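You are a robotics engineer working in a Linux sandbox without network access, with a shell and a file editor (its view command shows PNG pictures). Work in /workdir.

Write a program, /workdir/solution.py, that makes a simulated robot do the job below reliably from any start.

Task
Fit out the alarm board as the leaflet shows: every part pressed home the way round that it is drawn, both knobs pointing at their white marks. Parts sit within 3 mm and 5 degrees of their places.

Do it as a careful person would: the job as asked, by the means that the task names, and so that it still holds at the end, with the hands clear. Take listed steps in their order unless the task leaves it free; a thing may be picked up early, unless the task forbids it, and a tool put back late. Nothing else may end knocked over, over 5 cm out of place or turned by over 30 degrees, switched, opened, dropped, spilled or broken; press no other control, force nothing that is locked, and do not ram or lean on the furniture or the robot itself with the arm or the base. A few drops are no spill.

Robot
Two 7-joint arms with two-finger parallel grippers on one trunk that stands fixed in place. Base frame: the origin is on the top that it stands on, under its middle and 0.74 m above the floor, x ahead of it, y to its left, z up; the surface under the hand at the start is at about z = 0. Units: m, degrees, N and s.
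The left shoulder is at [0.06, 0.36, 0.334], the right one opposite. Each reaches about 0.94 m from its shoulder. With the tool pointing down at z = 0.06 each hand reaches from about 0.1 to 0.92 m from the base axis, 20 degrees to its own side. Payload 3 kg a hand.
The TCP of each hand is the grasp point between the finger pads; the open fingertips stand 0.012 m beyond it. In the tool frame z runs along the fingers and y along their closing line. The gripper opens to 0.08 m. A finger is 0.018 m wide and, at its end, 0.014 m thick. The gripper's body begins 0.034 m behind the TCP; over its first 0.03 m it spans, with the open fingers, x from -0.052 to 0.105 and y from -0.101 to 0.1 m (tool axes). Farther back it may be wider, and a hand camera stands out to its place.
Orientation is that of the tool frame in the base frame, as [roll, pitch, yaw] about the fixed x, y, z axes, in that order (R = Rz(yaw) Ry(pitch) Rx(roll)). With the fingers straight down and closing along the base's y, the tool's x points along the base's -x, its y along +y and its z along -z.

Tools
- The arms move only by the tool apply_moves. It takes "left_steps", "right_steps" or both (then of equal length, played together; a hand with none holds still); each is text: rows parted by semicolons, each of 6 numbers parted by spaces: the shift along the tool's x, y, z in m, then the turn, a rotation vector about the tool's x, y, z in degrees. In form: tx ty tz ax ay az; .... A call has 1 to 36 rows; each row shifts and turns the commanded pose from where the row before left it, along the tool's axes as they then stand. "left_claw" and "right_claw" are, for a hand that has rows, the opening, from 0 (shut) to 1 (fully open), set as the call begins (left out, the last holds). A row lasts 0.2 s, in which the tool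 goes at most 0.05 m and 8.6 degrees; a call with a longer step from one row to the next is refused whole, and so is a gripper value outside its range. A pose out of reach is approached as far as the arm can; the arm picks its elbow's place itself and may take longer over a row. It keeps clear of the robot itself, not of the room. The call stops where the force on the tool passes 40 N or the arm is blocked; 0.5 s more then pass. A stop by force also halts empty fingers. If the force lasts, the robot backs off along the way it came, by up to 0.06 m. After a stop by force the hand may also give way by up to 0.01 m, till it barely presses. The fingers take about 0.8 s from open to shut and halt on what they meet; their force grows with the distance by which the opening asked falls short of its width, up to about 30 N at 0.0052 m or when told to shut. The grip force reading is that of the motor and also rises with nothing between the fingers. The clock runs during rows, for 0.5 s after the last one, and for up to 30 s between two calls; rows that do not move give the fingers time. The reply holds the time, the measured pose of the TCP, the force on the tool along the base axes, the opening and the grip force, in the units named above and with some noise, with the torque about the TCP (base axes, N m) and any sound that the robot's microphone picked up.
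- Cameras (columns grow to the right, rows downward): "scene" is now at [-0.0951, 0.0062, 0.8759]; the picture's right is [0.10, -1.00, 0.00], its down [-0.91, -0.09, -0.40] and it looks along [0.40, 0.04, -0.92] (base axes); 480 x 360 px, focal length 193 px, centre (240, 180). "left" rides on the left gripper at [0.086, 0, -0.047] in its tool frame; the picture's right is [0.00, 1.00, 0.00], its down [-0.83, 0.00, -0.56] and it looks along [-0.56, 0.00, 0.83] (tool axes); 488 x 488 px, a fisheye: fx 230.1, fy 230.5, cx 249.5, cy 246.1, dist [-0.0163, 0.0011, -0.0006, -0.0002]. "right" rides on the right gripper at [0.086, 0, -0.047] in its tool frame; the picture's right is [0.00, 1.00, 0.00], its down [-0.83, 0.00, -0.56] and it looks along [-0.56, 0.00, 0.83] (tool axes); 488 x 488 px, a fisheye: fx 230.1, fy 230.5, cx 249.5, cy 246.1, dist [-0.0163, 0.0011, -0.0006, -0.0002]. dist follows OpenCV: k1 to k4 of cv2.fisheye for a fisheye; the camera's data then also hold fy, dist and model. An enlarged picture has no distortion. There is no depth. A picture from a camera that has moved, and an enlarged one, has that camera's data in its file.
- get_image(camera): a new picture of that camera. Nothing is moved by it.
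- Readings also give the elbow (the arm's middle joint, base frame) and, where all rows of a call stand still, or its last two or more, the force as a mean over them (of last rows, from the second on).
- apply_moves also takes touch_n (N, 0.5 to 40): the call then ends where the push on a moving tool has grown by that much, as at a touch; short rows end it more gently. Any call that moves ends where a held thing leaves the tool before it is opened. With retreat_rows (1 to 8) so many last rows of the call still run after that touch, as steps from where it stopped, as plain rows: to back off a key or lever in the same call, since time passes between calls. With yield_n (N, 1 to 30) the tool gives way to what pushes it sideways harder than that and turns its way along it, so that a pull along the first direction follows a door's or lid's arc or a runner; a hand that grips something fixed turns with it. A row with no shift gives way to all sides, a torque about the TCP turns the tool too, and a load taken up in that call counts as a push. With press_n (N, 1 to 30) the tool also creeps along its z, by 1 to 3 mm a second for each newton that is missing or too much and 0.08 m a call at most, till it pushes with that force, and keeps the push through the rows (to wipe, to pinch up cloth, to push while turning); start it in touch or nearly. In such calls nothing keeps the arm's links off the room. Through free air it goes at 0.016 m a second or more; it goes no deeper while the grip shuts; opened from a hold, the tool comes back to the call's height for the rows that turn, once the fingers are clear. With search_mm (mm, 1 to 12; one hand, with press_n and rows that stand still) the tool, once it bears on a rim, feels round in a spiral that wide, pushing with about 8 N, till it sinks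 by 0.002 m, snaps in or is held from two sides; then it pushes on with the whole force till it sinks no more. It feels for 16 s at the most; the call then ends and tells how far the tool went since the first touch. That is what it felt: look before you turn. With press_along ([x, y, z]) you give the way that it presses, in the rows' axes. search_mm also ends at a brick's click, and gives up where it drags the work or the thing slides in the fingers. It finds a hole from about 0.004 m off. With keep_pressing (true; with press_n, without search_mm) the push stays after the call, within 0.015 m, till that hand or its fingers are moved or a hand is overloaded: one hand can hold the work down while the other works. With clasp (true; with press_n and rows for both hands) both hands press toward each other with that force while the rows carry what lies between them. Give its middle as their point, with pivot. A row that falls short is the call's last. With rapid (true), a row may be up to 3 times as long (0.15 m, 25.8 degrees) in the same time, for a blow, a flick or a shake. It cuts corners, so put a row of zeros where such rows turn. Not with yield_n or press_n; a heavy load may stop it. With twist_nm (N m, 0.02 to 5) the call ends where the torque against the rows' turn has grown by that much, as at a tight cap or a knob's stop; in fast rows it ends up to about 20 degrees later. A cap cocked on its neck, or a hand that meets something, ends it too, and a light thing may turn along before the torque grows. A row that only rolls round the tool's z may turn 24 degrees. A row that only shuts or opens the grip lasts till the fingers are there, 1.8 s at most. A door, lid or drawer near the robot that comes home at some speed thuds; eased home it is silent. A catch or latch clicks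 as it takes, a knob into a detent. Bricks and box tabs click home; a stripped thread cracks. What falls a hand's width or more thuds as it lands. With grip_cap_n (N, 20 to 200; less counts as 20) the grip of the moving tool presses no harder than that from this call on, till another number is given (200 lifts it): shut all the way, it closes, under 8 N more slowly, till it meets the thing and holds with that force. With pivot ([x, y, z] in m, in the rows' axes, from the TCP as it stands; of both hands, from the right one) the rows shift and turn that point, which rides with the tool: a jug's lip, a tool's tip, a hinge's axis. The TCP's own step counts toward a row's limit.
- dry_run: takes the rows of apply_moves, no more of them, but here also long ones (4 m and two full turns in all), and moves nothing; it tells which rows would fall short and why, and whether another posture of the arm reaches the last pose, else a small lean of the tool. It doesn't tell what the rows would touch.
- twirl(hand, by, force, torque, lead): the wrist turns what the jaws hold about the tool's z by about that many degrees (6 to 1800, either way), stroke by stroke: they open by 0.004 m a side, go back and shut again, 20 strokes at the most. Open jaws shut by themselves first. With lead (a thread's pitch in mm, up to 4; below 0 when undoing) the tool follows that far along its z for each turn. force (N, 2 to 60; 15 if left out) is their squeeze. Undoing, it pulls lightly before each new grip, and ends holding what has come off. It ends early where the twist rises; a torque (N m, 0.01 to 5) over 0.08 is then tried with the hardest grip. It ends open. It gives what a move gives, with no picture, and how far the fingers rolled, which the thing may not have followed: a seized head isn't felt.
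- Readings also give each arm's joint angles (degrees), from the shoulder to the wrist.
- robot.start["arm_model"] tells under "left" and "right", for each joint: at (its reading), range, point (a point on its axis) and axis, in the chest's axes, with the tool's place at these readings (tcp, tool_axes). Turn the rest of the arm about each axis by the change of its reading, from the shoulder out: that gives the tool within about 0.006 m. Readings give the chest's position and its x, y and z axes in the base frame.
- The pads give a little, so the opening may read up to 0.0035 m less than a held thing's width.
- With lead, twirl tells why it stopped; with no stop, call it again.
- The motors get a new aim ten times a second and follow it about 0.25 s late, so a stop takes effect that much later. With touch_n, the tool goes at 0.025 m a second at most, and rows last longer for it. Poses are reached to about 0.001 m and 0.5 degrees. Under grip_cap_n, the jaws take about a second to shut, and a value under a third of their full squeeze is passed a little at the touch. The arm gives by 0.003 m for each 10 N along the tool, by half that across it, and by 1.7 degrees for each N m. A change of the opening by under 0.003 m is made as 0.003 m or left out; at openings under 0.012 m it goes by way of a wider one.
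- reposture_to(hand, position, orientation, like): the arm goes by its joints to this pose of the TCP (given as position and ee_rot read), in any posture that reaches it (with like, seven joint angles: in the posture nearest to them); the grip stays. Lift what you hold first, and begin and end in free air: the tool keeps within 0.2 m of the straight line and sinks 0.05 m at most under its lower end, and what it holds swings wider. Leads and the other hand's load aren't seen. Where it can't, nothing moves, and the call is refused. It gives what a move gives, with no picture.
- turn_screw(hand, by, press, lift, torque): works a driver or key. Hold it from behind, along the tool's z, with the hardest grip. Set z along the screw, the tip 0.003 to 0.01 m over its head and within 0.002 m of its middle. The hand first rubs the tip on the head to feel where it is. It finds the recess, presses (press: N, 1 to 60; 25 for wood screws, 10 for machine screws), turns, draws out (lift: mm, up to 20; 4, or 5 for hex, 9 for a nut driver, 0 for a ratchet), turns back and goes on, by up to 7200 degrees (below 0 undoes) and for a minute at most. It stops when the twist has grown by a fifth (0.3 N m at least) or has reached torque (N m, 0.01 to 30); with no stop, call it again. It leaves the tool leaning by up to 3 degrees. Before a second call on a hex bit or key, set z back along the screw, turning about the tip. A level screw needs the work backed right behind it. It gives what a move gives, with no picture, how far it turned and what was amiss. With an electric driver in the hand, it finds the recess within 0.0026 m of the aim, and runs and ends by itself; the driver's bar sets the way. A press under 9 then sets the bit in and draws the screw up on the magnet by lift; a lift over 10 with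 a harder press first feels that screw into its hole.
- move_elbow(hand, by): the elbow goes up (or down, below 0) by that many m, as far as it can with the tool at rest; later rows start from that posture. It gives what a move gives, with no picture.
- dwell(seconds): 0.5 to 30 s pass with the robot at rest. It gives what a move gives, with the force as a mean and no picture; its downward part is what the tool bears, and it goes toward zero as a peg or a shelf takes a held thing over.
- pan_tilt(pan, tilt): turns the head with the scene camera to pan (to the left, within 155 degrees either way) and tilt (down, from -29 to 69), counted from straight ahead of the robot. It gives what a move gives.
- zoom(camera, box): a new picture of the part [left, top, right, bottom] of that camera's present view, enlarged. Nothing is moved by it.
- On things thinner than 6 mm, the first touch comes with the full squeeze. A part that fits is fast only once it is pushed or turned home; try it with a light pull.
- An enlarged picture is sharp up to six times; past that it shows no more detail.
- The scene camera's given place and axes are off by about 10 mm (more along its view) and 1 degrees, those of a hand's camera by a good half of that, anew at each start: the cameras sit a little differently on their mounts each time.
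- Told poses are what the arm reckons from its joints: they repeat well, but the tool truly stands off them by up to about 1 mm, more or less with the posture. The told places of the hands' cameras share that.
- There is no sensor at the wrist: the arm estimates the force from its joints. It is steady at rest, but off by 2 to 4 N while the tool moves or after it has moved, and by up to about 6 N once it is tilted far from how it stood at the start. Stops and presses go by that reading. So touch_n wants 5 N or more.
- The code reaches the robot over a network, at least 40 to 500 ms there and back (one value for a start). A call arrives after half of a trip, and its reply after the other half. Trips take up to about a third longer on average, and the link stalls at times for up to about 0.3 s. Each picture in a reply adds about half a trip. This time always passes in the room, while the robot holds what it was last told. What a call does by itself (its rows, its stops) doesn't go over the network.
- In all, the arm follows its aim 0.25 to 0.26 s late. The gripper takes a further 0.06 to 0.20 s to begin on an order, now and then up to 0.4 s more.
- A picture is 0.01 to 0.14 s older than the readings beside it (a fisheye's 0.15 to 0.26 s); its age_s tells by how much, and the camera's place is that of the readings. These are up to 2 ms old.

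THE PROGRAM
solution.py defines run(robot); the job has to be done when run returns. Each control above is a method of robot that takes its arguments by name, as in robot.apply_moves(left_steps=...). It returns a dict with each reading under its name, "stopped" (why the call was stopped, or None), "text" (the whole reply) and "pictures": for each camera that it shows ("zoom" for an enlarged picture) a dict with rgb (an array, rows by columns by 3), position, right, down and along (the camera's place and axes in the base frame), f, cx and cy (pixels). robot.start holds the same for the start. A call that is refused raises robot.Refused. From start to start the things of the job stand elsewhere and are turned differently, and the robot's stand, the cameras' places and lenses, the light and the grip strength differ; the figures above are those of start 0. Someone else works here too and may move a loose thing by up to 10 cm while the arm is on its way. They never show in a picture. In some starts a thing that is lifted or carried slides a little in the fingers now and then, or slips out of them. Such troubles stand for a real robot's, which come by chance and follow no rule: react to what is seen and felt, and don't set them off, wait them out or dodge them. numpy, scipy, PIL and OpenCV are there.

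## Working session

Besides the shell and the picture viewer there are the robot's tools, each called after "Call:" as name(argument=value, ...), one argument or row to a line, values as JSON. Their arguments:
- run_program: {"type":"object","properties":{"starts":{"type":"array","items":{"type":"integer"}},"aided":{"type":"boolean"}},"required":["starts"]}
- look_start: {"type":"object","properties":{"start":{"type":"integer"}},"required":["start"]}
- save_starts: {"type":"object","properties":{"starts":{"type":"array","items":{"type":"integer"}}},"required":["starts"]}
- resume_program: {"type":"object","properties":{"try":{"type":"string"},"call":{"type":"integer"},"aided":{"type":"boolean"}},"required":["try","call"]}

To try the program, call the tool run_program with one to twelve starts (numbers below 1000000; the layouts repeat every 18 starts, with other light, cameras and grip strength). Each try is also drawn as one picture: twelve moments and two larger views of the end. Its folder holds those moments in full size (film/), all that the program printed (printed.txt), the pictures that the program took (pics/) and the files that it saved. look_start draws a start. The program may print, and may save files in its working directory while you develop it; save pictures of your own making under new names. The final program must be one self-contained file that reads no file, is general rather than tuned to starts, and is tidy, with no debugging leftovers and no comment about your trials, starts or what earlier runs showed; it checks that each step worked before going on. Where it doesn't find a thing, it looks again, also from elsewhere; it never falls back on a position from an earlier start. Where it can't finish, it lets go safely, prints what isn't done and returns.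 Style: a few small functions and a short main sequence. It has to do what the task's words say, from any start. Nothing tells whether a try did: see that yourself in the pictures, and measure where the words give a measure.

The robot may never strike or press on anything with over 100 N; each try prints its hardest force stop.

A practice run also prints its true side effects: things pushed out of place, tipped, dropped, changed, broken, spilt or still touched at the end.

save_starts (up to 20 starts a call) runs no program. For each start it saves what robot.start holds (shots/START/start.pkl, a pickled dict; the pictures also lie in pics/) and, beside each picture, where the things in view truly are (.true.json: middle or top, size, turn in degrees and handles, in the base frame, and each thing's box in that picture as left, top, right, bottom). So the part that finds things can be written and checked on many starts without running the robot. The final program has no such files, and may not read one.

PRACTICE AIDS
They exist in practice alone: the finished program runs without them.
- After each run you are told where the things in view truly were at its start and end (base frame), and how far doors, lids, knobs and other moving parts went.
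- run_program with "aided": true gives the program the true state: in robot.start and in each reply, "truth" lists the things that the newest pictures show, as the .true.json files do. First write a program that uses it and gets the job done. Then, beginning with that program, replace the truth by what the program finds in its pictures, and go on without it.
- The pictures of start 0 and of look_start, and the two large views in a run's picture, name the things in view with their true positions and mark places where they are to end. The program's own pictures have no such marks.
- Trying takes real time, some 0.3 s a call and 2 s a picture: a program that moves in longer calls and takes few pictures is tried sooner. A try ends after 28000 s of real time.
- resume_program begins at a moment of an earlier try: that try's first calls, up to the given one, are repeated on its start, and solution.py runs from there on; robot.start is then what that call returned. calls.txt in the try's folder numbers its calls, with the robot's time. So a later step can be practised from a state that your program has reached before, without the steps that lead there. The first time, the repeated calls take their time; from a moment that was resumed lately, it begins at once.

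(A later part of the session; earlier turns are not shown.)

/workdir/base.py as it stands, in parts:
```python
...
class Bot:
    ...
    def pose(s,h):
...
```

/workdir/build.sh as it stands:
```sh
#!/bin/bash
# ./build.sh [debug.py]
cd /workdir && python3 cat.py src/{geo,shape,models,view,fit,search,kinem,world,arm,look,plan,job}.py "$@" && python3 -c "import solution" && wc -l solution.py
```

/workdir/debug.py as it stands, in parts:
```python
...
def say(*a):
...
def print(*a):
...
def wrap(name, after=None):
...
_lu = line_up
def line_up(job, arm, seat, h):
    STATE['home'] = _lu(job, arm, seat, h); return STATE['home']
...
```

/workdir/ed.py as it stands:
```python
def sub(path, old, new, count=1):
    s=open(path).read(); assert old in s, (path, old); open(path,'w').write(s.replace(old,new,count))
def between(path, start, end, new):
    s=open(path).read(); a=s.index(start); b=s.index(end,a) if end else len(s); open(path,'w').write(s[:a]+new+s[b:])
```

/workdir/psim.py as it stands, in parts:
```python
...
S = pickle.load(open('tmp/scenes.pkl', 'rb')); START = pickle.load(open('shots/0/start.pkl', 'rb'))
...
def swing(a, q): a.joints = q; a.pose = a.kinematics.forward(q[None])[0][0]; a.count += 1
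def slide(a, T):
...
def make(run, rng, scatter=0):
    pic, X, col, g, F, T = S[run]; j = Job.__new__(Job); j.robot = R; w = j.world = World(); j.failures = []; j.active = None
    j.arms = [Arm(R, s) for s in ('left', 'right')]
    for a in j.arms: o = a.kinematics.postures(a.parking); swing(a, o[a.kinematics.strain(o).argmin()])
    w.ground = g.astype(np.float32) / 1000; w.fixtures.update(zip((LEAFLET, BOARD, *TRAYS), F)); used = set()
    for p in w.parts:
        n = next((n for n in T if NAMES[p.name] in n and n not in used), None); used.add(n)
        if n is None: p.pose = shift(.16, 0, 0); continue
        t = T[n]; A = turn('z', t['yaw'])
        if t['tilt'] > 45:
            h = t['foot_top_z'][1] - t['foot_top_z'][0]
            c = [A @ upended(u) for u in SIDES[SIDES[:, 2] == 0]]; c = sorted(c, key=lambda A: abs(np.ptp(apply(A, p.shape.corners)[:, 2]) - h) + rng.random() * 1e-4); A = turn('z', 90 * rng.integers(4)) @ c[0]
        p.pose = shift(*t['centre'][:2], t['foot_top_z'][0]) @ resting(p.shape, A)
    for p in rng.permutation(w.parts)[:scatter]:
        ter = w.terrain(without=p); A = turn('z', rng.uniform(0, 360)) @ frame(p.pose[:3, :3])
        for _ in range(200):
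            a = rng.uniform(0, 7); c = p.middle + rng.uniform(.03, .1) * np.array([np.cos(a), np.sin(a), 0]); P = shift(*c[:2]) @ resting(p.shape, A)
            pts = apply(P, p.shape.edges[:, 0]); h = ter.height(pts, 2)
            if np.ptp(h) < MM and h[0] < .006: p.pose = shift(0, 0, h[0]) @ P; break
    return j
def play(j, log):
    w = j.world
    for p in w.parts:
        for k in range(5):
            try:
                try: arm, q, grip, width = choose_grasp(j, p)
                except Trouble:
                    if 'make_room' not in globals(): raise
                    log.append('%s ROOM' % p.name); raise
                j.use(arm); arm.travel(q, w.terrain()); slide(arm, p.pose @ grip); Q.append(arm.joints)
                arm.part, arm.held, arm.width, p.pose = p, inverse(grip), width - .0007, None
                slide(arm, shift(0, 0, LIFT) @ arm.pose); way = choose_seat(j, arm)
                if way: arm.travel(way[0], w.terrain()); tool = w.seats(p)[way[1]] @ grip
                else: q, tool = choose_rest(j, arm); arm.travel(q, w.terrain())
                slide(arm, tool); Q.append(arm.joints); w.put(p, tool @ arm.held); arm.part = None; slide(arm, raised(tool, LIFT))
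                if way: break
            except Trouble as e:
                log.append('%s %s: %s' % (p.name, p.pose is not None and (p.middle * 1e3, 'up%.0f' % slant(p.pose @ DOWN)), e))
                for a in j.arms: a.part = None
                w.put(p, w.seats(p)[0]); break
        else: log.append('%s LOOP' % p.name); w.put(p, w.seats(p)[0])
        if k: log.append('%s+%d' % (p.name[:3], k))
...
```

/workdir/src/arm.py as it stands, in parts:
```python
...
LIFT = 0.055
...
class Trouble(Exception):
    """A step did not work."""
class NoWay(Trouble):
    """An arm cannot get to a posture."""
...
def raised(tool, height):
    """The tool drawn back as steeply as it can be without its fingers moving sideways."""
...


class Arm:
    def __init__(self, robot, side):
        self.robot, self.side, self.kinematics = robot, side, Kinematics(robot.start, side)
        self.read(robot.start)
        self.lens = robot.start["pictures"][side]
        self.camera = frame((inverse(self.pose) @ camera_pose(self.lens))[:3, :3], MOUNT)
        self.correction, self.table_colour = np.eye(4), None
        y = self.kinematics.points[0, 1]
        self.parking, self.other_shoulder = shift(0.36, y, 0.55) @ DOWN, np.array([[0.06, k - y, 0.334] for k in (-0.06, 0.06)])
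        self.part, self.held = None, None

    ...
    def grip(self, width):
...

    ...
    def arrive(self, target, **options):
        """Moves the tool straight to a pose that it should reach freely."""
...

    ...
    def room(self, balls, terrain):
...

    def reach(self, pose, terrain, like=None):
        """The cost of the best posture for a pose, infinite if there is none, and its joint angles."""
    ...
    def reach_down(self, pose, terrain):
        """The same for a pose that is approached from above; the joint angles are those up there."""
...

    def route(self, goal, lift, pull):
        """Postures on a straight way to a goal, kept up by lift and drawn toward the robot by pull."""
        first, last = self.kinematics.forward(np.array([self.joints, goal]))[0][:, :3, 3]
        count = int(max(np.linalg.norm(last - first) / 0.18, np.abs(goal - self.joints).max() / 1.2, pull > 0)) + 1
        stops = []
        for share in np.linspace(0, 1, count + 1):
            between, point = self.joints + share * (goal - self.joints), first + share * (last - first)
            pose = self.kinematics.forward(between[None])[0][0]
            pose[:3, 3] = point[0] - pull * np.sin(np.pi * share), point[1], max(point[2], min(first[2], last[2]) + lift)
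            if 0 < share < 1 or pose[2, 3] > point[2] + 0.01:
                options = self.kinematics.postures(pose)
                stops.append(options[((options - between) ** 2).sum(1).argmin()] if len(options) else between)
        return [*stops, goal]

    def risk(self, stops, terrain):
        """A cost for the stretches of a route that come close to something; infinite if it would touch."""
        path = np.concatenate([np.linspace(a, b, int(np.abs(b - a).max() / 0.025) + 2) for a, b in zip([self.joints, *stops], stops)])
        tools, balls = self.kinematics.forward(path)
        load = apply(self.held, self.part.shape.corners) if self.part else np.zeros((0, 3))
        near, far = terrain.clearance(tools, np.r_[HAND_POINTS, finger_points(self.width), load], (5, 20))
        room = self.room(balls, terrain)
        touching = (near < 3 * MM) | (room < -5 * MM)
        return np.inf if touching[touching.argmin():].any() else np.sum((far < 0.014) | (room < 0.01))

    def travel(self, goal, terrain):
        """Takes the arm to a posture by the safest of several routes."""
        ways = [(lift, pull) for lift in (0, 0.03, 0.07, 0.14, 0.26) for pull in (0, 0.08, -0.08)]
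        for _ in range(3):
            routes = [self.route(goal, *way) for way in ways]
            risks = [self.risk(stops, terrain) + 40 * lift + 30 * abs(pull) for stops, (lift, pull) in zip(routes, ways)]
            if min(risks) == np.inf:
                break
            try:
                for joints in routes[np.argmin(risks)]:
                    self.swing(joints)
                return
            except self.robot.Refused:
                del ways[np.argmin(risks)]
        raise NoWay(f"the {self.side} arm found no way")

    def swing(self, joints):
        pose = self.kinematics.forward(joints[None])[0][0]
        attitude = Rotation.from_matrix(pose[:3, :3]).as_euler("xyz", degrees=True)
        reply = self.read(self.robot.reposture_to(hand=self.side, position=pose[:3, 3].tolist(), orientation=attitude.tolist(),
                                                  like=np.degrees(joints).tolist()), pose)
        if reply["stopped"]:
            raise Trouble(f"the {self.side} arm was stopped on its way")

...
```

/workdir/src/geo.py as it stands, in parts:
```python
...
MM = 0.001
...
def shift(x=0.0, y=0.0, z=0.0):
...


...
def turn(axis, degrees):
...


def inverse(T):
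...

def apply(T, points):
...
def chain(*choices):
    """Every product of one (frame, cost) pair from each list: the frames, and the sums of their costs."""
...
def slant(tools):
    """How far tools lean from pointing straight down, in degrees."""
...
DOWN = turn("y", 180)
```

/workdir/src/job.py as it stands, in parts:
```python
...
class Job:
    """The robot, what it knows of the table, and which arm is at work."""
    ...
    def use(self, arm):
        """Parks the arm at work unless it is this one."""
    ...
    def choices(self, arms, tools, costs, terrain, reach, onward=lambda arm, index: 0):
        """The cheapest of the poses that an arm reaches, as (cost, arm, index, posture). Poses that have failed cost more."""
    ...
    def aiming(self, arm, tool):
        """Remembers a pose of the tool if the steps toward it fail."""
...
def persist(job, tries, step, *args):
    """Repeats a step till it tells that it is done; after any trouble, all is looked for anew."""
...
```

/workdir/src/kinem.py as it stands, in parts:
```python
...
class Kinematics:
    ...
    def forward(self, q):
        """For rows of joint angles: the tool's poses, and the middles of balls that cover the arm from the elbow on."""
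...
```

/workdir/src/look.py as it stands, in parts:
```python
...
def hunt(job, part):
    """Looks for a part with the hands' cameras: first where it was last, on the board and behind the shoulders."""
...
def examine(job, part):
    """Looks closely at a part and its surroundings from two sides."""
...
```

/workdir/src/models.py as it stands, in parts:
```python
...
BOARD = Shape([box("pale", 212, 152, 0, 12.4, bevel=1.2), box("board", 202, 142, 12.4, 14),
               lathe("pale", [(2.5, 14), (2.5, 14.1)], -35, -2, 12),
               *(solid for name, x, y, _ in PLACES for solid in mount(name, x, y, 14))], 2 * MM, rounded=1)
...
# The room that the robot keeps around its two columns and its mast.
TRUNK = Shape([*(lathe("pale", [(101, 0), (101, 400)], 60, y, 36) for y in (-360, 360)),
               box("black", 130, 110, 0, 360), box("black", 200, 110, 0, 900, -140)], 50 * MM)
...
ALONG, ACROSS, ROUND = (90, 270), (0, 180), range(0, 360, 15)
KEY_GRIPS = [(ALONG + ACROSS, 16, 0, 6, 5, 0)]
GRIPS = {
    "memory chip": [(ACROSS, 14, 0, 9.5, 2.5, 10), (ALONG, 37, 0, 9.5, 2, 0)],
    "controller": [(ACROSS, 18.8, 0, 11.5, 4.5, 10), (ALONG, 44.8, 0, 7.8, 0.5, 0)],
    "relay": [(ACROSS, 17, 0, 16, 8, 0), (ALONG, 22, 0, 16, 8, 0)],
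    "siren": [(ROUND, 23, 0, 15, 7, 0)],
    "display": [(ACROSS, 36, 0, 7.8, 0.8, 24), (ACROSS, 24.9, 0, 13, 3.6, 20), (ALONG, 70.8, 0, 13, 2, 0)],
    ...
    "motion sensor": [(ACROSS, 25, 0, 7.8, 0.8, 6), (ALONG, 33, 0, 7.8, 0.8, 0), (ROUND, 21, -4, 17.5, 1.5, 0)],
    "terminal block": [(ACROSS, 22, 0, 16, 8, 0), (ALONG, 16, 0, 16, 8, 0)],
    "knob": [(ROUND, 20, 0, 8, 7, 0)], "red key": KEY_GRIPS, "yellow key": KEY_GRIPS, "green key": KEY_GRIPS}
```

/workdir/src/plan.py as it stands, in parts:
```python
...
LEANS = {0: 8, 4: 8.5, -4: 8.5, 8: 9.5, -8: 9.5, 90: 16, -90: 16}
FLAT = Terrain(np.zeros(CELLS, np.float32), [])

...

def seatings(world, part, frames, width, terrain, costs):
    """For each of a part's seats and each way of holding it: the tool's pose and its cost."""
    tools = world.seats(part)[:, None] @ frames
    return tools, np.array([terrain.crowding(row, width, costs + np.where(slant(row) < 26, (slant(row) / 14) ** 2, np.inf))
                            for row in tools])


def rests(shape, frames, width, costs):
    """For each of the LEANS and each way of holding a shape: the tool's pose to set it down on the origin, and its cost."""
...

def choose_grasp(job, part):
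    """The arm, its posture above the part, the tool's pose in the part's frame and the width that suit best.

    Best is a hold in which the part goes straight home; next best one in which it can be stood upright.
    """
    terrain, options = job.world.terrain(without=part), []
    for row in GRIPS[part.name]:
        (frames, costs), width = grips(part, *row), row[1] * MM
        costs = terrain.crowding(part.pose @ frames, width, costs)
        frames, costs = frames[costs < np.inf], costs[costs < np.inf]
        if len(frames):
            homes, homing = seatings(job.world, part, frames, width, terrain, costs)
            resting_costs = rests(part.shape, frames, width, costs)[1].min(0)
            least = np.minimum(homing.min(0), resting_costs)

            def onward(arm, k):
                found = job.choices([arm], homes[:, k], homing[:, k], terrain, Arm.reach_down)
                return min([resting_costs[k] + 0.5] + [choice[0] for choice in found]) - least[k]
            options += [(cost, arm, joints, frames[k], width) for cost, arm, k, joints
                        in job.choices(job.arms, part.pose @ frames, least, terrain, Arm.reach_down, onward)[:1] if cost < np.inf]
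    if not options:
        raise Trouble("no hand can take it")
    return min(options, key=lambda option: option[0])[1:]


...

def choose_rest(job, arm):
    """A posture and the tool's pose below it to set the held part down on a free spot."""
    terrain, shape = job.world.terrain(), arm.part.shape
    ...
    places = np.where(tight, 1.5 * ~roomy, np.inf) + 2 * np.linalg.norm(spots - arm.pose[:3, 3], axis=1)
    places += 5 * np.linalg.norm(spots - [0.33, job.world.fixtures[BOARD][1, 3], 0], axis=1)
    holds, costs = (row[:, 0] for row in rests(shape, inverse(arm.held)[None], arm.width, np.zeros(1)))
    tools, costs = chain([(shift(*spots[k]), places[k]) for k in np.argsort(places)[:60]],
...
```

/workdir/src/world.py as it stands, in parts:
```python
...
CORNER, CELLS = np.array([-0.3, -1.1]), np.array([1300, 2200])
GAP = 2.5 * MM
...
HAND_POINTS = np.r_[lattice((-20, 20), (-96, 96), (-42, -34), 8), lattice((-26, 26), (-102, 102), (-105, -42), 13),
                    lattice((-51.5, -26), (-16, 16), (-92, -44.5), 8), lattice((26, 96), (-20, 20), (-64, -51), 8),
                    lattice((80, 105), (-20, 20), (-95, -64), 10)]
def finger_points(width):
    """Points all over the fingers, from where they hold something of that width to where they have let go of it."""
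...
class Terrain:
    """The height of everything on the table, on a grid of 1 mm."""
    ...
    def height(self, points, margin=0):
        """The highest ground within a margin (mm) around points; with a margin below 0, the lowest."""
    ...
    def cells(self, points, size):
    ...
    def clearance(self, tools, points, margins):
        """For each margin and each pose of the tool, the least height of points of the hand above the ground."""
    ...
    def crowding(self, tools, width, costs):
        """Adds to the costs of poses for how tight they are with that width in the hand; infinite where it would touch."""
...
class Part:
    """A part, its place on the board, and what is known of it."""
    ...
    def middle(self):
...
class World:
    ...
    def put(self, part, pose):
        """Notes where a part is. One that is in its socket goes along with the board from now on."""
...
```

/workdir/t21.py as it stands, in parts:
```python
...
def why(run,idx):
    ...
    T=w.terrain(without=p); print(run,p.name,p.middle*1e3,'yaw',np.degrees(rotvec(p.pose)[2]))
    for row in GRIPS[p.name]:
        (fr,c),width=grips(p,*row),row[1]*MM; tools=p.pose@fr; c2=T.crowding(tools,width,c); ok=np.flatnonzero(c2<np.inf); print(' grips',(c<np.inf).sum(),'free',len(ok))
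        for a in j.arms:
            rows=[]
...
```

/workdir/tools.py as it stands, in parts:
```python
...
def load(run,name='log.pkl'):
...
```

View /workdir/tmp/a.png

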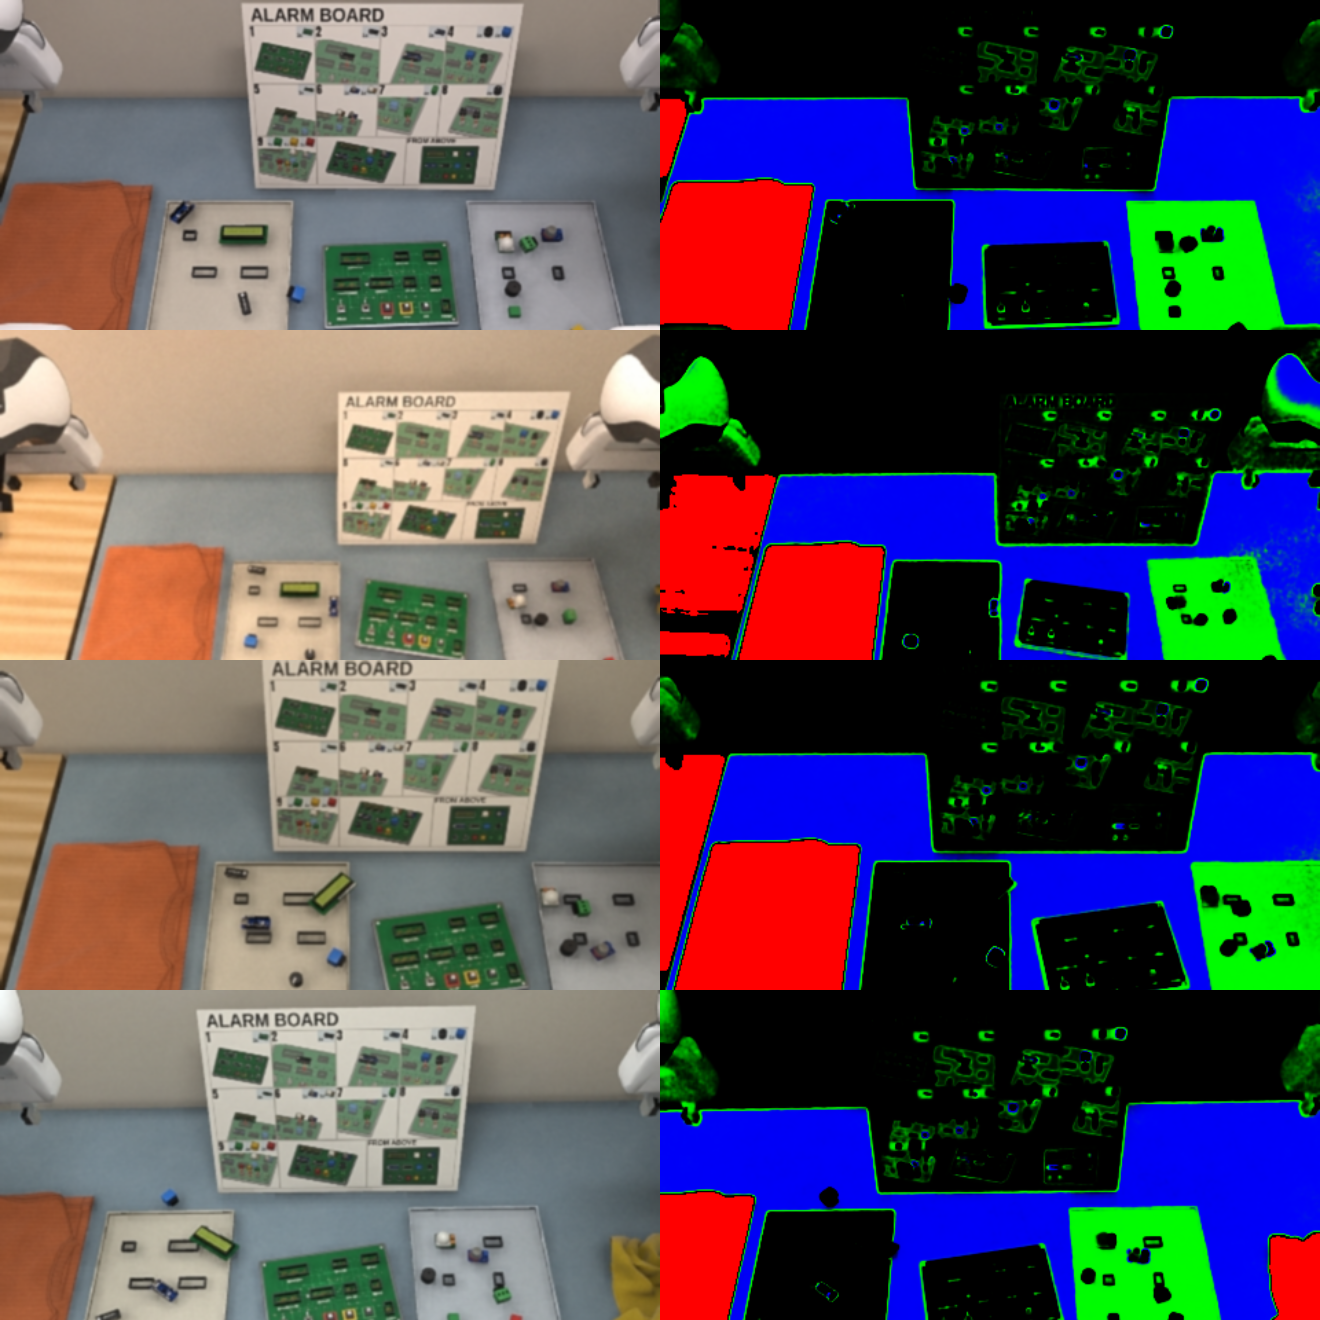

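```bash
cd /workdir && python3 - <<'E'
from ed import *
sub('psim.py',"""used = set()
""","""used = set()
    dy = next((t['centre'][1] for n, t in T.items() if 'dust' in n), -0.72); wall = int((dy - .128 + 1.1) * 1000); w.ground[:1020, wall:1100] = 0; w.ground[:, :wall] = 2
    w.ground[510:735, wall + 60:wall + 195] = .03
""")
sub('psim.py','arm, q, grip, width = choose_grasp(j, p)','arm, q, grip, width, span = choose_grasp(j, p)')
sub('psim.py','j.use(arm); arm.travel(q','j.use(arm); arm.width = span + 2 * GAP; arm.askew = span > width; log += ["(askew)"] * int(arm.askew); arm.travel(q')
sub('psim.py','inverse(grip), width - .0007, None','inverse(grip), span - .0007, None')
sub('src/models.py','[(101, 0), (101, 400)]','[(98, 0), (98, 400)]')
sub('src/models.py','''KEY_GRIPS = [(ALONG + ACROSS, 16, 0, 6, 5, 0)]''','''KEY_GRIPS = [(ALONG + ACROSS, 16, 0, 6, 5, 5)]''')
sub('src/models.py','''[(ACROSS, 17, 0, 16, 8, 0), (ALONG, 22, 0, 16, 8, 0)]''','''[(ACROSS, 17, 0, 16, 8, 4), (ALONG, 22, 0, 16, 8, 4)]''')
sub('src/models.py','''[(ROUND, 23, 0, 15, 7, 0)]''','''[(ROUND, 23, 0, 15, 7, 3)]''')
sub('src/models.py','''[(ACROSS, 22, 0, 16, 8, 0), (ALONG, 16, 0, 16, 8, 0)]''','''[(ACROSS, 22, 0, 16, 8, 4), (ALONG, 16, 0, 16, 8, 4)]''')
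sub('src/models.py','''[(ROUND, 20, 0, 8, 7, 0)]''','''[(ROUND, 20, 0, 8, 7, 3)]''')
between('src/plan.py','FLAT = Terrain','def seatings','''# Ways to grip what cannot be gripped squarely: the turn of the fingers about the upright, and the width that this adds.
SKEWS = [(way * skew, extra) for skew, extra in ((10, 3), (20, 5), (32, 7), (20, 9)) for way in (-1, 1)]
FLAT = Terrain(np.zeros(CELLS, np.float32), [])


def grips(part, skew, span, yaws, x, z, half, leeway):
    """Poses of the tool in a part's frame for one of its GRIPS, as the part now lies, and their costs."""
    offsets = np.unique(np.linspace(-leeway, leeway, 5 if leeway > 5 else 3))
    frames, costs = chain([(shift(x * MM, 0, z * MM) @ turn("z", yaw), 0) for yaw in yaws],
                          [(shift(along * MM), 0.6 * abs(along) / max(leeway, 1)) for along in offsets],
                          [(turn("y", tilt) @ DOWN, 0) for tilt in range(-180, 180, 9 if yaws is ROUND else 4)],
                          [(shift(0, 0, (deep - half) * MM), (6 / deep) ** 2) for deep in (2.4, 3, 3.8, 5, 6.5, 8.5, 11, 14)
                           if deep < half + 9])
    frames[:, :3, :3] = (inverse(part.pose) @ turn("z", skew) @ part.pose)[:3, :3] @ frames[:, :3, :3]
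    frames = frames @ shift(0, 0, -12 * MM)
    tools = part.pose @ frames
    usable = (slant(tools) < 56) & (np.abs(tools[:, 2, 1]) < 0.72)
    frames, costs = frames[usable], costs[usable] + slant(tools[usable]) / 60 + 3 * tools[usable, 2, 1] ** 2
    across, sideways, deep = np.moveaxis((part.shape.edges[::2, 0] - frames[:, None, :3, 3]) @ frames[:, :3, :3], 2, 0) / MM
    blocked = (deep < -30) | ((np.abs(across) < 10) & (deep < 13) & (np.abs(sideways) > span / 2 + 0.3))
    return frames, np.where(blocked.any(1), np.inf, costs + abs(skew) / 20)


''')
between('src/plan.py','def choose_grasp','def choose_rest','''def best_grasp(job, part, terrain, frames, costs, span, askew):
    """The best of some ways to hold a part, as a list of at most one (cost, arm, posture above it, frame).

    Best is a hold in which the part goes straight home; next best one in which it can be stood upright.
    """
    costs = terrain.crowding(part.pose @ frames, span, costs)
    frames, costs = frames[costs < np.inf], costs[costs < np.inf]
    if not len(frames):
        return []
    homes, homing = seatings(job.world, part, frames, span, terrain, costs + (np.inf if askew else 0))
    laying = rests(part.shape, frames, span, costs)[1].min(0)
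    least = np.minimum(homing.min(0), laying)

    def onward(arm, k):
        found = job.choices([arm], homes[:, k], homing[:, k], terrain, Arm.reach_down)
        return min([laying[k] + 0.5] + [choice[0] for choice in found]) - least[k]
    found = job.choices(job.arms, part.pose @ frames, least, terrain, Arm.reach_down, onward)
    return [(cost, arm, joints, frames[k]) for cost, arm, k, joints in found[:1] if cost < np.inf]


def choose_grasp(job, part):
    """The arm, its posture above a part, the tool's pose in the part's frame, the part's width and what the fingers span."""
    terrain, options = job.world.terrain(without=part), []
    for skews in ([(0, 0)], SKEWS * (part.plugged is None)):
        for (skew, extra), (yaws, width, *place) in itertools.product(skews, GRIPS[part.name]):
            if not (skew and yaws is ROUND):
                frames, costs = grips(part, skew, width + extra, yaws, *place)
                span = (width + extra) * MM
                options += [(*best, width * MM, span) for best in best_grasp(job, part, terrain, frames, costs, span, skew)]
        if any(option[0] < 14 for option in options):
            break
    if not options:
        raise Trouble(f"no hand can take the {part.name}")
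    return min(options, key=lambda option: option[0])[1:]


def choose_seat(job, arm):
    """The posture above the seat that suits the held part best and the number of that seat, or None."""
    terrain, hold = job.world.terrain(), shift(0, 0, 0.8 * MM) @ inverse(arm.held)
    tools, costs = seatings(job.world, arm.part, hold[None], arm.width, terrain, np.array([np.inf if arm.askew else 0]))
    for _, _, number, joints in job.choices([arm], tools[:, 0], costs[:, 0], terrain, Arm.reach_down):
        return joints, number


''')
sub('src/arm.py','self.part, self.held = None, None','self.part, self.held, self.askew = None, None, False  # what it holds, where in the tool\'s frame, and whether by its edges')
E
time python3 psim.py 0 0
```

```text
0 start2 53s rel+2; ter+1; red key (([ 170., -240.,    7.]), 'up4'): the left arm found no way; red+1; yellow key (([ 252., -367.,   11.]), 'up0'): the left arm found no way
0 start3 53s rel+1; terminal block (([210.,   0.,  12.]), 'up4'): the left arm found no way; ter+1
0 start6 55s (askew); rel+2; terminal block (([190.,   0.,  12.]), 'up4'): the right arm found no way; ter+1; red+1
0 start8 64s rel+1; (askew); yel+1
0 start9 50s rel+1; ter+1
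0 start11 65s con+3; rel+1; ter+1
0 start12 52s (askew); rel+2; smoke sensor (([331., -86.,   8.]), 'up90'): no hand can take the smoke sensor; knob False: the right arm found no way; yellow key (([ 238., -355.,    6.]), 'up0'): no hand can take the yellow key
0 start15 57s rel+1; ter+1; kno+1
0 start16 52s rel+1; ter+1
0 start17 75s relay (([170., -20.,  12.]), 'up4'): the left arm found no way; rel+1; ter+1; red+1; yel+1; (askew); gre+1
[[ -56.    7.  -32.   39.  -82.  -18. -192.]
 [ -31.   12.   -9.   53.  -56.  -10. -184.]
 [  65.   74.   44.  165.   33.   84.   91.]
 [  91.   81.   57.  168.   67.  113.  115.]]
real	9m37.651s
user	9m32.249s
sys	0m6.336s
```

```bash
cd /workdir && cat > t22.py <<'E'
from psim import *
_t=Arm.travel; CASE=[]
def travel(s,goal,T):
    try: _t(s,goal,T)
    except NoWay:
        CASE.append(dict(side=s.side,q=s.joints,goal=goal,T=T.maps[0],width=s.width,held=s.held,part=s.part and s.part.name)); pickle.dump(CASE,open('tmp/noway%s.pkl'%TAG,'wb')); raise
Arm.travel=travel
for r in RUNS:
    j=make('009_start%d'%r,np.random.default_rng([0,r])); log=[]; play(j,log); print(r,log)
E
(echo "TAG='a';RUNS=[2,3]"; cat t22.py) | python3 - & (echo "TAG='b';RUNS=[12,17]"; cat t22.py) | python3 - ; wait
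cat > t23.py <<'E'
from psim import *
for f in FILES:
  for c in pickle.load(open(f,'rb')):
    a=Arm(R,c['side']); swing(a,c['q']); a.width=c['width']; a.held=c['held']; a.part=c['part'] and Part(c['part'],0,0,0); T=Terrain(c['T'],[])
    print(c['side'],c['part'],np.degrees(c['q']),a.pose[:3,3]*1e3,'->',np.degrees(c['goal']),a.kinematics.forward(c['goal'][None])[0][0,:3,3]*1e3)
    try: a.travel(c['goal'],T); print('   ok now'); continue
    except NoWay: pass
    for way in [(0,0),(.07,0),(.26,0),(.14,-.08)]:
        stops=a.route(c['goal'],*way); path = np.concatenate([np.linspace(x, b, int(np.abs(b - x).max() / 0.025) + 2) for x, b in zip([a.joints, *stops], stops)])
        tools,balls=a.kinematics.forward(path); near=T.clearance(tools,np.r_[HAND_POINTS,finger_points(a.width)],(5,))[0]; room=a.room(balls,T)
        h=balls[...,2]-T.under_balls[T.cells(balls,10)]; k=room.argmin()
        print('   ',way,len(path),'near',np.flatnonzero(near<3e-3)[[0,-1]] if (near<3e-3).any() else '','room',np.flatnonzero(room<-5e-3)[[0,-1]] if (room<-5e-3).any() else '', '%.0f'%(room.min()*1e3),'ball',h[k].argmin(),balls[k,h[k].argmin()]*1e3,'%.0f'%(h[k].min()*1e3))
E
(echo "FILES=['tmp/nowaya.pkl','tmp/nowayb.pkl']"; cat t23.py) | python3 -
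```

```text
2 ['rel+2', 'ter+1', "red key (array([ 170., -240.,    7.]), 'up4'): the left arm found no way", 'red+1', "yellow key (array([ 252., -367.,   11.]), 'up0'): the left arm found no way"]
3 ['rel+1', "terminal block (array([210.,   0.,  12.]), 'up4'): the left arm found no way", 'ter+1']
12 ['(askew)', 'rel+2', "smoke sensor (array([331., -86.,   8.]), 'up90'): no hand can take the smoke sensor", 'knob False: the right arm found no way', "yellow key (array([ 238., -355.,    6.]), 'up0'): no hand can take the yellow key"]
17 ["relay (array([170., -20.,  12.]), 'up4'): the left arm found no way", 'rel+1', 'ter+1', 'red+1', 'yel+1', '(askew)', 'gre+1']
left None [ 49.  36.  23. 129. -27.  -6.  -9.] [ 172. -230.   72.] -> [ 46.  37.  31. 118. -34.  26.  -1.] [ 170. -239.   72.]
    (0, 0) 24 near  room [ 4 11] -159 ball 6 [135. -63. 226.] -159
    (0.07, 0) 41 near  room [ 2 38] -151 ball 6 [135. -54. 234.] -151
    (0.26, 0) 80 near  room [ 1 76] -97 ball 6 [135. -76. 278.] -97
    (0.14, -0.08) 58 near  room [ 1 55] -159 ball 6 [135. -54. 226.] -159
left None [ 49.  36.  23. 129. -27.  -6.  -9.] [ 172. -230.   72.] -> [ 44.  67.  48.  71. -47.  61. -55.] [ 253. -367.   77.]
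    (0, 0) 48 near [ 9 39] room [ 8 43] -322 ball 8 [ 173. -299.  139.] -322
    (0.07, 0) 62 near [19 47] room [ 1 50] -235 ball 8 [ 177. -295.  222.] -235
    (0.26, 0) 106 near [43 81] room [ 2 82] -96 ball 6 [135. -76. 279.] -96
    (0.14, -0.08) 78 near [31 58] room [ 1 59] -159 ball 6 [135. -54. 226.] -159
left None [ 45.  39.  33. 114. -31.  93.   3.] [208. -16.  80.] -> [  56.    7.    7.  161.  -19.    7. -104.] [210.   5.  80.]
    (0, 0) 77 near  room [16 72] -105 ball 6 [131.  63. 280.] -105
    (0.07, 0) 105 near  room [ 29 103] -102 ball 6 [124.  95. 287.] -102
    (0.26, 0) 132 near  room [116 126] -69 ball 6 [129.  84. 306.] -69
    (0.14, -0.08) 115 near  room [ 96 109] -81 ball 6 [125.  88. 308.] -81
right knob [  48.   36.   23.  115.  -22.   25. -186.] [251. 238.  76.] -> [ 66.   2.   1. 163. -38.  11. -96.] [174. -13.  93.]
    (0, 0) 66 near  room [24 62] -119 ball 7 [125. -62. 282.] -119
    (0.07, 0) 79 near  room [29 70] -79 ball 7 [104. -56. 338.] -79
    (0.26, 0) 115 near  room [ 96 111] -67 ball 7 [ 107. -114.  305.] -67
    (0.14, -0.08) 89 near  room [58 83] -71 ball 7 [ 101. -114.  318.] -71
left None [ 64.  36.   7. 111.   1.  89.   6.] [176. -34.  79.] -> [ 17.  14.  47. 158. -35.  10. -59.] [169. -16.  77.]
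    (0, 0) 58 near  room [25 54] -103 ball 6 [131.  65. 282.] -103
    (0.07, 0) 123 near [39 59] room [ 29 120] -116 ball 6 [114.  82. 291.] -116
    (0.26, 0) 133 near  room [112 128] -83 ball 6 [130.  85. 292.] -83
    (0.14, -0.08) 126 near  room [ 88 122] -106 ball 6 [125.  92. 283.] -106
```

```bash
cd /workdir && python3 - <<'E'
from ed import *
between('src/arm.py','    def route(','    def risk(','''    def route(self, goal, terrain, lift, band):
        """Postures on a way to a goal that is kept up by lift, and within a band across the middle of the table."""
        first, last = self.kinematics.forward(np.array([self.joints, goal]))[0][:, :3, 3]
        count = int(max(np.linalg.norm(last - first) / 0.18, np.abs(goal - self.joints).max() / 1.2)) + 1
        stops = []
        for share in np.linspace(0, 1, count + 1):
            between, point = self.joints + share * (goal - self.joints), first + share * (last - first)
            pose = self.kinematics.forward(between[None])[0][0]
            pose[:3, 3] = np.clip(point[0], 0.38 - band, 0.38 + band), point[1], max(point[2], min(first[2], last[2]) + lift)
            if 0 < share < 1 or np.linalg.norm(pose[:3, 3] - point) > 0.01:
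                cost, joints = self.reach(pose, terrain, between)
                stops.append(joints if cost < np.inf else between)
        return [*stops, goal]

''')
between('src/arm.py','    def travel(','    def swing(','''    def travel(self, goal, terrain):
        """Takes the arm to a posture by the safest of several routes."""
        ways = list(itertools.product((0, 0.03, 0.07, 0.14, 0.26), (1, 0.1, 0.03)))
        for _ in range(3):
            routes = [self.route(goal, terrain, *way) for way in ways]
            risks = [self.risk(stops, terrain) + 40 * lift + len(stops) for stops, (lift, _) in zip(routes, ways)]
            if min(risks) == np.inf:
                break
            try:
                for joints in routes[np.argmin(risks)]:
                    self.swing(joints)
                return
            except self.robot.Refused:
                ways = [way for way, risk in zip(ways, risks) if risk > min(risks)]
        raise NoWay(f"the {self.side} arm found no way")

''')
sub('src/plan.py','''    places += 5 * np.linalg.norm(spots - [0.33, job.world.fixtures[BOARD][1, 3], 0], axis=1)
''','''    places += 5 * np.linalg.norm(spots - [0.36, job.world.fixtures[BOARD][1, 3], 0], axis=1) + 25 * np.maximum(0, 0.28 - spots[:, 0])
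''')
sub('t23.py','a.route(c[\'goal\'],*way)','a.route(c[\'goal\'],T,*way)')
sub('t23.py','[(0,0),(.07,0),(.26,0),(.14,-.08)]','[(0,1),(.07,.1),(.26,.03),(.14,.03)]')
sub('t21.py','''(fr,c),width=grips(p,*row),row[1]*MM;''','''(fr,c),width=grips(p,SKEW[0],row[1]+SKEW[1],row[0],*row[2:]),(row[1]+SKEW[1])*MM;''')
sub('t21.py','''    for row in GRIPS[p.name]:''','''    for SKEW,row in itertools.product([(0,0)]+SKEWS,GRIPS[p.name]):''')
sub('t21.py','''print(' grips',(c<np.inf).sum(),'free',len(ok))
        for a in j.arms:''','''print(' grips',SKEW,(c<np.inf).sum(),'free',len(ok))
        for a in j.arms*(len(ok)>0):''')
E
(echo "FILES=['tmp/nowaya.pkl','tmp/nowayb.pkl']"; cat t23.py) | python3 -
(echo "CASES=[(12,11)]"; cat t21.py; cat <<'E'
j=make('009_start12',np.random.default_rng([0,12])); T=j.world.terrain().maps[0]; ims=[]
for p in (j.world.parts[11],j.world.parts[5]):
    c=((p.middle[:2]-CORNER)*1e3).astype(int); ims.append(cv2.resize(cv2.applyColorMap((np.sqrt(T.clip(0,.04)/.04)*255).astype(np.uint8),cv2.COLORMAP_TURBO)[c[0]-50:c[0]+50,c[1]-50:c[1]+50][::-1,::-1],None,fx=4,fy=4,interpolation=0))
    print(p.name,p.pose*1000)
print([ (n,t) for n,t in S['009_start12'][5].items() if 'smoke' in n or 'yellow k' in n or 'grey' in n])
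cv2.imwrite('tmp/a.png',np.hstack(ims))
E
) | python3 -
```

```text
left None [ 49.  36.  23. 129. -27.  -6.  -9.] [ 172. -230.   72.] -> [ 46.  37.  31. 118. -34.  26.  -1.] [ 170. -239.   72.]
   ok now
left None [ 49.  36.  23. 129. -27.  -6.  -9.] [ 172. -230.   72.] -> [ 44.  67.  48.  71. -47.  61. -55.] [ 253. -367.   77.]
   ok now
left None [ 45.  39.  33. 114. -31.  93.   3.] [208. -16.  80.] -> [  56.    7.    7.  161.  -19.    7. -104.] [210.   5.  80.]
   ok now
right knob [  48.   36.   23.  115.  -22.   25. -186.] [251. 238.  76.] -> [ 66.   2.   1. 163. -38.  11. -96.] [174. -13.  93.]
   ok now
left None [ 64.  36.   7. 111.   1.  89.   6.] [176. -34.  79.] -> [ 17.  14.  47. 158. -35.  10. -59.] [169. -16.  77.]
   ok now
009_start12 yellow key [ 238. -355.    6.] yaw 151.0
 grips (0, 0) 2352 free 0
 grips (-10, 3) 1552 free 0
 grips (10, 3) 1576 free 0
 grips (-20, 5) 890 free 0
 grips (20, 5) 884 free 0
 grips (-32, 7) 684 free 0
 grips (32, 7) 684 free 0
 grips (-20, 9) 2272 free 0
 grips (20, 9) 2272 free 0
yellow key [[-875. -485.    0.  238.]
 [ 485. -875.    0. -355.]
 [   0.    0. 1000.    0.]
 [   0.    0.    0. 1000.]]
smoke sensor [[   17.    -0. -1000.   343.]
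 [ 1000.     0.    17.   -86.]
 [    0. -1000.     0.     8.]
 [    0.     0.     0.  1000.]]
[('smoke sensor', {'name': 'smoke sensor', 'centre': [0.331, -0.086, 0.01], 'size': [0.033, 0.022, 0.024], 'yaw': -1.0, 'tilt': 101, 'foot_top_z': [-0.003, 0.023]}), ('grey parts tray', {'name': 'grey parts tray', 'centre': [0.355, -0.23, 0.007], 'size': [0.22, 0.28, 0.013], 'yaw': -90.0, 'tilt': 0, 'foot_top_z': [0.0, 0.013]}), ('yellow key top', {'name': 'yellow key top', 'centre': [0.238, -0.355, 0.006], 'size': [0.016, 0.016, 0.012], 'yaw': 151.0, 'tilt': 0, 'foot_top_z': [0.0, 0.012]})]
```

View /workdir/tmp/a.png

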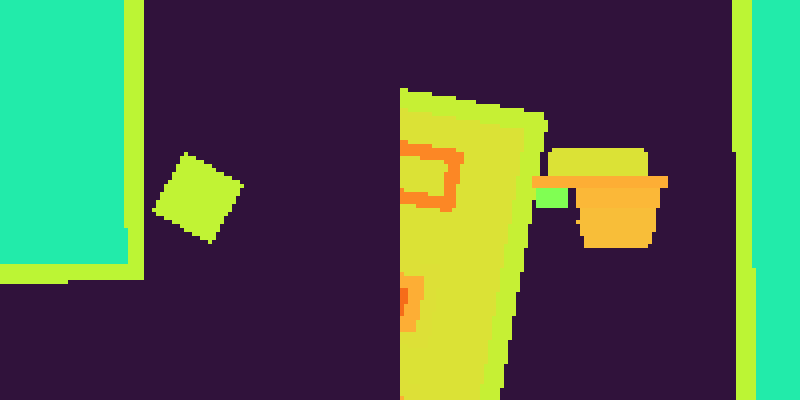

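```bash
cd /workdir && cp src/plan.py old/plan_askew.py && python3 - <<'E'
from ed import *
open('src/plan.py','a').write('''

def choose_drag(job, part):
    """An arm, its posture above a part, the tool's pose with its shut fingers on the part, and a shift into the open."""
    terrain, points = job.world.terrain(without=part), apply(part.pose, part.shape.edges[:, 0])
    ways, costs = chain([(turn("z", yaw), 0) for yaw in range(0, 360, 15)], [(shift(far), 10 * far) for far in (0.015, 0.03, 0.05)])
    swept = points + np.linspace(0, 1, 26)[:, None, None, None] * ways[:, None, :3, 3]
    gaps = (swept[..., 2] - terrain.height(swept, -1)).min(2)
    costs[(gaps < min(gaps[0, 0], 0) - MM).any(0)] = np.inf
    for margin, high in ((2, 0.008), (8, 0.008), (16, 0.008), (26, 0.008), (35, 0.1), (55, 0.1), (75, 0.1)):
        costs += terrain.height(part.middle + ways[:, :3, 3], int(part.shape.radius / MM) + margin) > high
    top = points[points[:, 2] > points[:, 2].max() - 0.5 * MM].mean(0)
    tools, leans = chain([(shift(*top) @ turn("z", yaw), 0) for yaw in range(0, 360, 15)],
                         [(turn("y", tilt) @ DOWN @ shift(9 * MM * np.sign(tilt), 0, -12 * MM), abs(tilt) / 30) for tilt in range(-48, 49, 8)])
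    for way in ways[np.argsort(costs)[:min(6, np.isfinite(costs).sum())]]:
        both = terrain.crowding(way @ tools, 0, terrain.crowding(tools, 0, leans))
        for cost, arm, k, joints in job.choices(job.arms, tools, both, terrain, Arm.reach_down,
                                                lambda arm, k: arm.reach_down(way @ tools[k], terrain)[0])[:1]:
            if cost < np.inf:
                return arm, joints, tools[k], way
    raise Trouble(f"no hand gets at the {part.name}")
''')
sub('src/job.py','''def line_up(''','''def drag(job, part):
    """Draws a part over the table with the fingertips, to where there is room to take it."""
    arm, joints, tool, way = choose_drag(job, part)
    job.use(arm)
    with job.aiming(arm, tool):
        arm.grip(0)
        arm.travel(joints, job.world.terrain())
        arm.arrive(shift(0, 0, 0.004) @ tool, step=0.004, touch_n=9)
    arm.slide(shift(0, 0, -2 * MM) @ tool, step=0.0008, touch_n=5)
    arm.slide(way @ arm.pose, step=0.003, press_n=6, press_along=(-tool[2, :3]).tolist())
    arm.slide(raised(way @ tool, LIFT))
    job.world.put(part, way @ part.pose)


def line_up(''')
E
cat > exp6.py <<'E'
def _run(robot):
    job = Job(robot); persist(job, 3, get_ready); P = job.world.parts
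    def once(job, part):
        if part.pose is None: hunt(job, part)
        examine(job, part); a = part.middle; say('=====', part.name)
        drag(job, part); b = part.middle
        examine(job, part); say('DRAG', part.name, 'asked', (b - a) * 1e3, 'got', (part.middle - a) * 1e3); return True
    for k in (11, 8, 10, 2, 5, 7, 12): persist(job, 2, once, P[k])
wrap('choose_drag', lambda r, job, p: (r[0].side, np.degrees(r[1]).round(), r[2][:3, 3] * 1e3, 'slant %.0f' % slant(r[2]), r[3][:3, 3] * 1e3))
E
./build.sh debug.py exp6.py
```

```text
1669 solution.py
```

Call:
run_program(
  starts=[12],
  aided=true,
)

```text
start 12: the program ran to its end; ended at 1103 s after 542 calls; force stops 4, the hardest at 40 N; side effects: club tee was pushed out of place; picture: runs/018_start12/film.png
truly, at the start (base frame, m): alarm board middle [0.26, 0.02, 0.016], turned -10.0 degrees; memory chip middle [0.322, 0.362, 0.011], turned -179.0 degrees; controller module middle [0.407, 0.233, 0.014], turned -72.0 degrees; blue relay middle [0.469, 0.293, 0.014], turned 177.0 degrees; round siren middle [0.371, -0.207, 0.017], turned -127.0 degrees; display module middle [0.411, 0.326, 0.014], turned -65.0 degrees; motion sensor middle [0.309, -0.162, 0.019], turned -3.0 degrees; smoke sensor middle [0.331, -0.086, 0.01], turned -1.0 degrees; green terminal block middle [0.355, -0.255, 0.018], turned -90.0 degrees; pointer knob middle [0.251, 0.239, 0.013], turned 62.0 degrees; alarm leaflet middle [0.607, 0.04, 0.133], turned -88.0 degrees; beige parts tray middle [0.355, 0.29, 0.007], turned -90.0 degrees; grey parts tray middle [0.355, -0.23, 0.007], turned -90.0 degrees; orange t-shirt middle [0.375, 0.566, 0.007], its own corners (two of the hem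, then the upper outer ends) [[0.237, 0.434, 0.011], [0.512, 0.433, 0.011], [0.422, 0.542, 0.005], [0.328, 0.544, 0.005]], the middle of its top edge [0.375, 0.455, 0.006], 44% lying open
truly, at the end (base frame, m): alarm board middle [0.275, 0.254, 0.016], turned -12.0 degrees; memory chip middle [0.34, 0.51, 0.011], turned 168.0 degrees; controller module middle [0.393, 0.365, 0.014], turned -86.0 degrees; blue relay middle [0.464, 0.41, 0.014], turned 169.0 degrees; round siren middle [0.372, -0.206, 0.017], turned -127.0 degrees; display module middle [0.405, 0.456, 0.013], turned -104.0 degrees; motion sensor middle [0.311, -0.16, 0.019], turned -4.0 degrees; smoke sensor middle [0.338, 0.057, 0.012], turned -87.0 degrees; green terminal block middle [0.355, -0.254, 0.018], turned -91.0 degrees; pointer knob middle [0.177, 0.366, 0.008], turned -15.0 degrees; pointer knob middle [0.211, 0.403, 0.017], turned 22.0 degrees; yellow key top middle [0.221, -0.357, 0.006], turned 158.0 degrees; green key top middle [0.241, -0.281, 0.011], turned 121.0 degrees; grey parts tray middle [0.356, -0.229, 0.007], turned -91.0 degrees; yellow duster middle [0.328, -0.493, 0.016], its own corners [[0.414, -0.452, 0.001], [0.434, -0.532, 0.013], [0.223, -0.504, 0.001], [0.283, -0.422, 0.002]], 30% lying open; alarm leaflet middle [0.607, 0.04, 0.133], turned -88.0 degrees
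[98] Trying again: no camera gets near enough
[139] Trying again: no camera gets near enough
[221] Trying again: the red key is not where it was
[263] Trying again: the red key is not where it was
[310] Trying again: the relay is not where it was
[359] Trying again: the relay is not where it was
[402] Trying again: the smoke sensor is not where it was
[470] Trying again: the right arm was stopped on its way
[497] Trying again: no hand gets at the terminal block
calls 542 clock 1102.5 real 893 cpu 304
```

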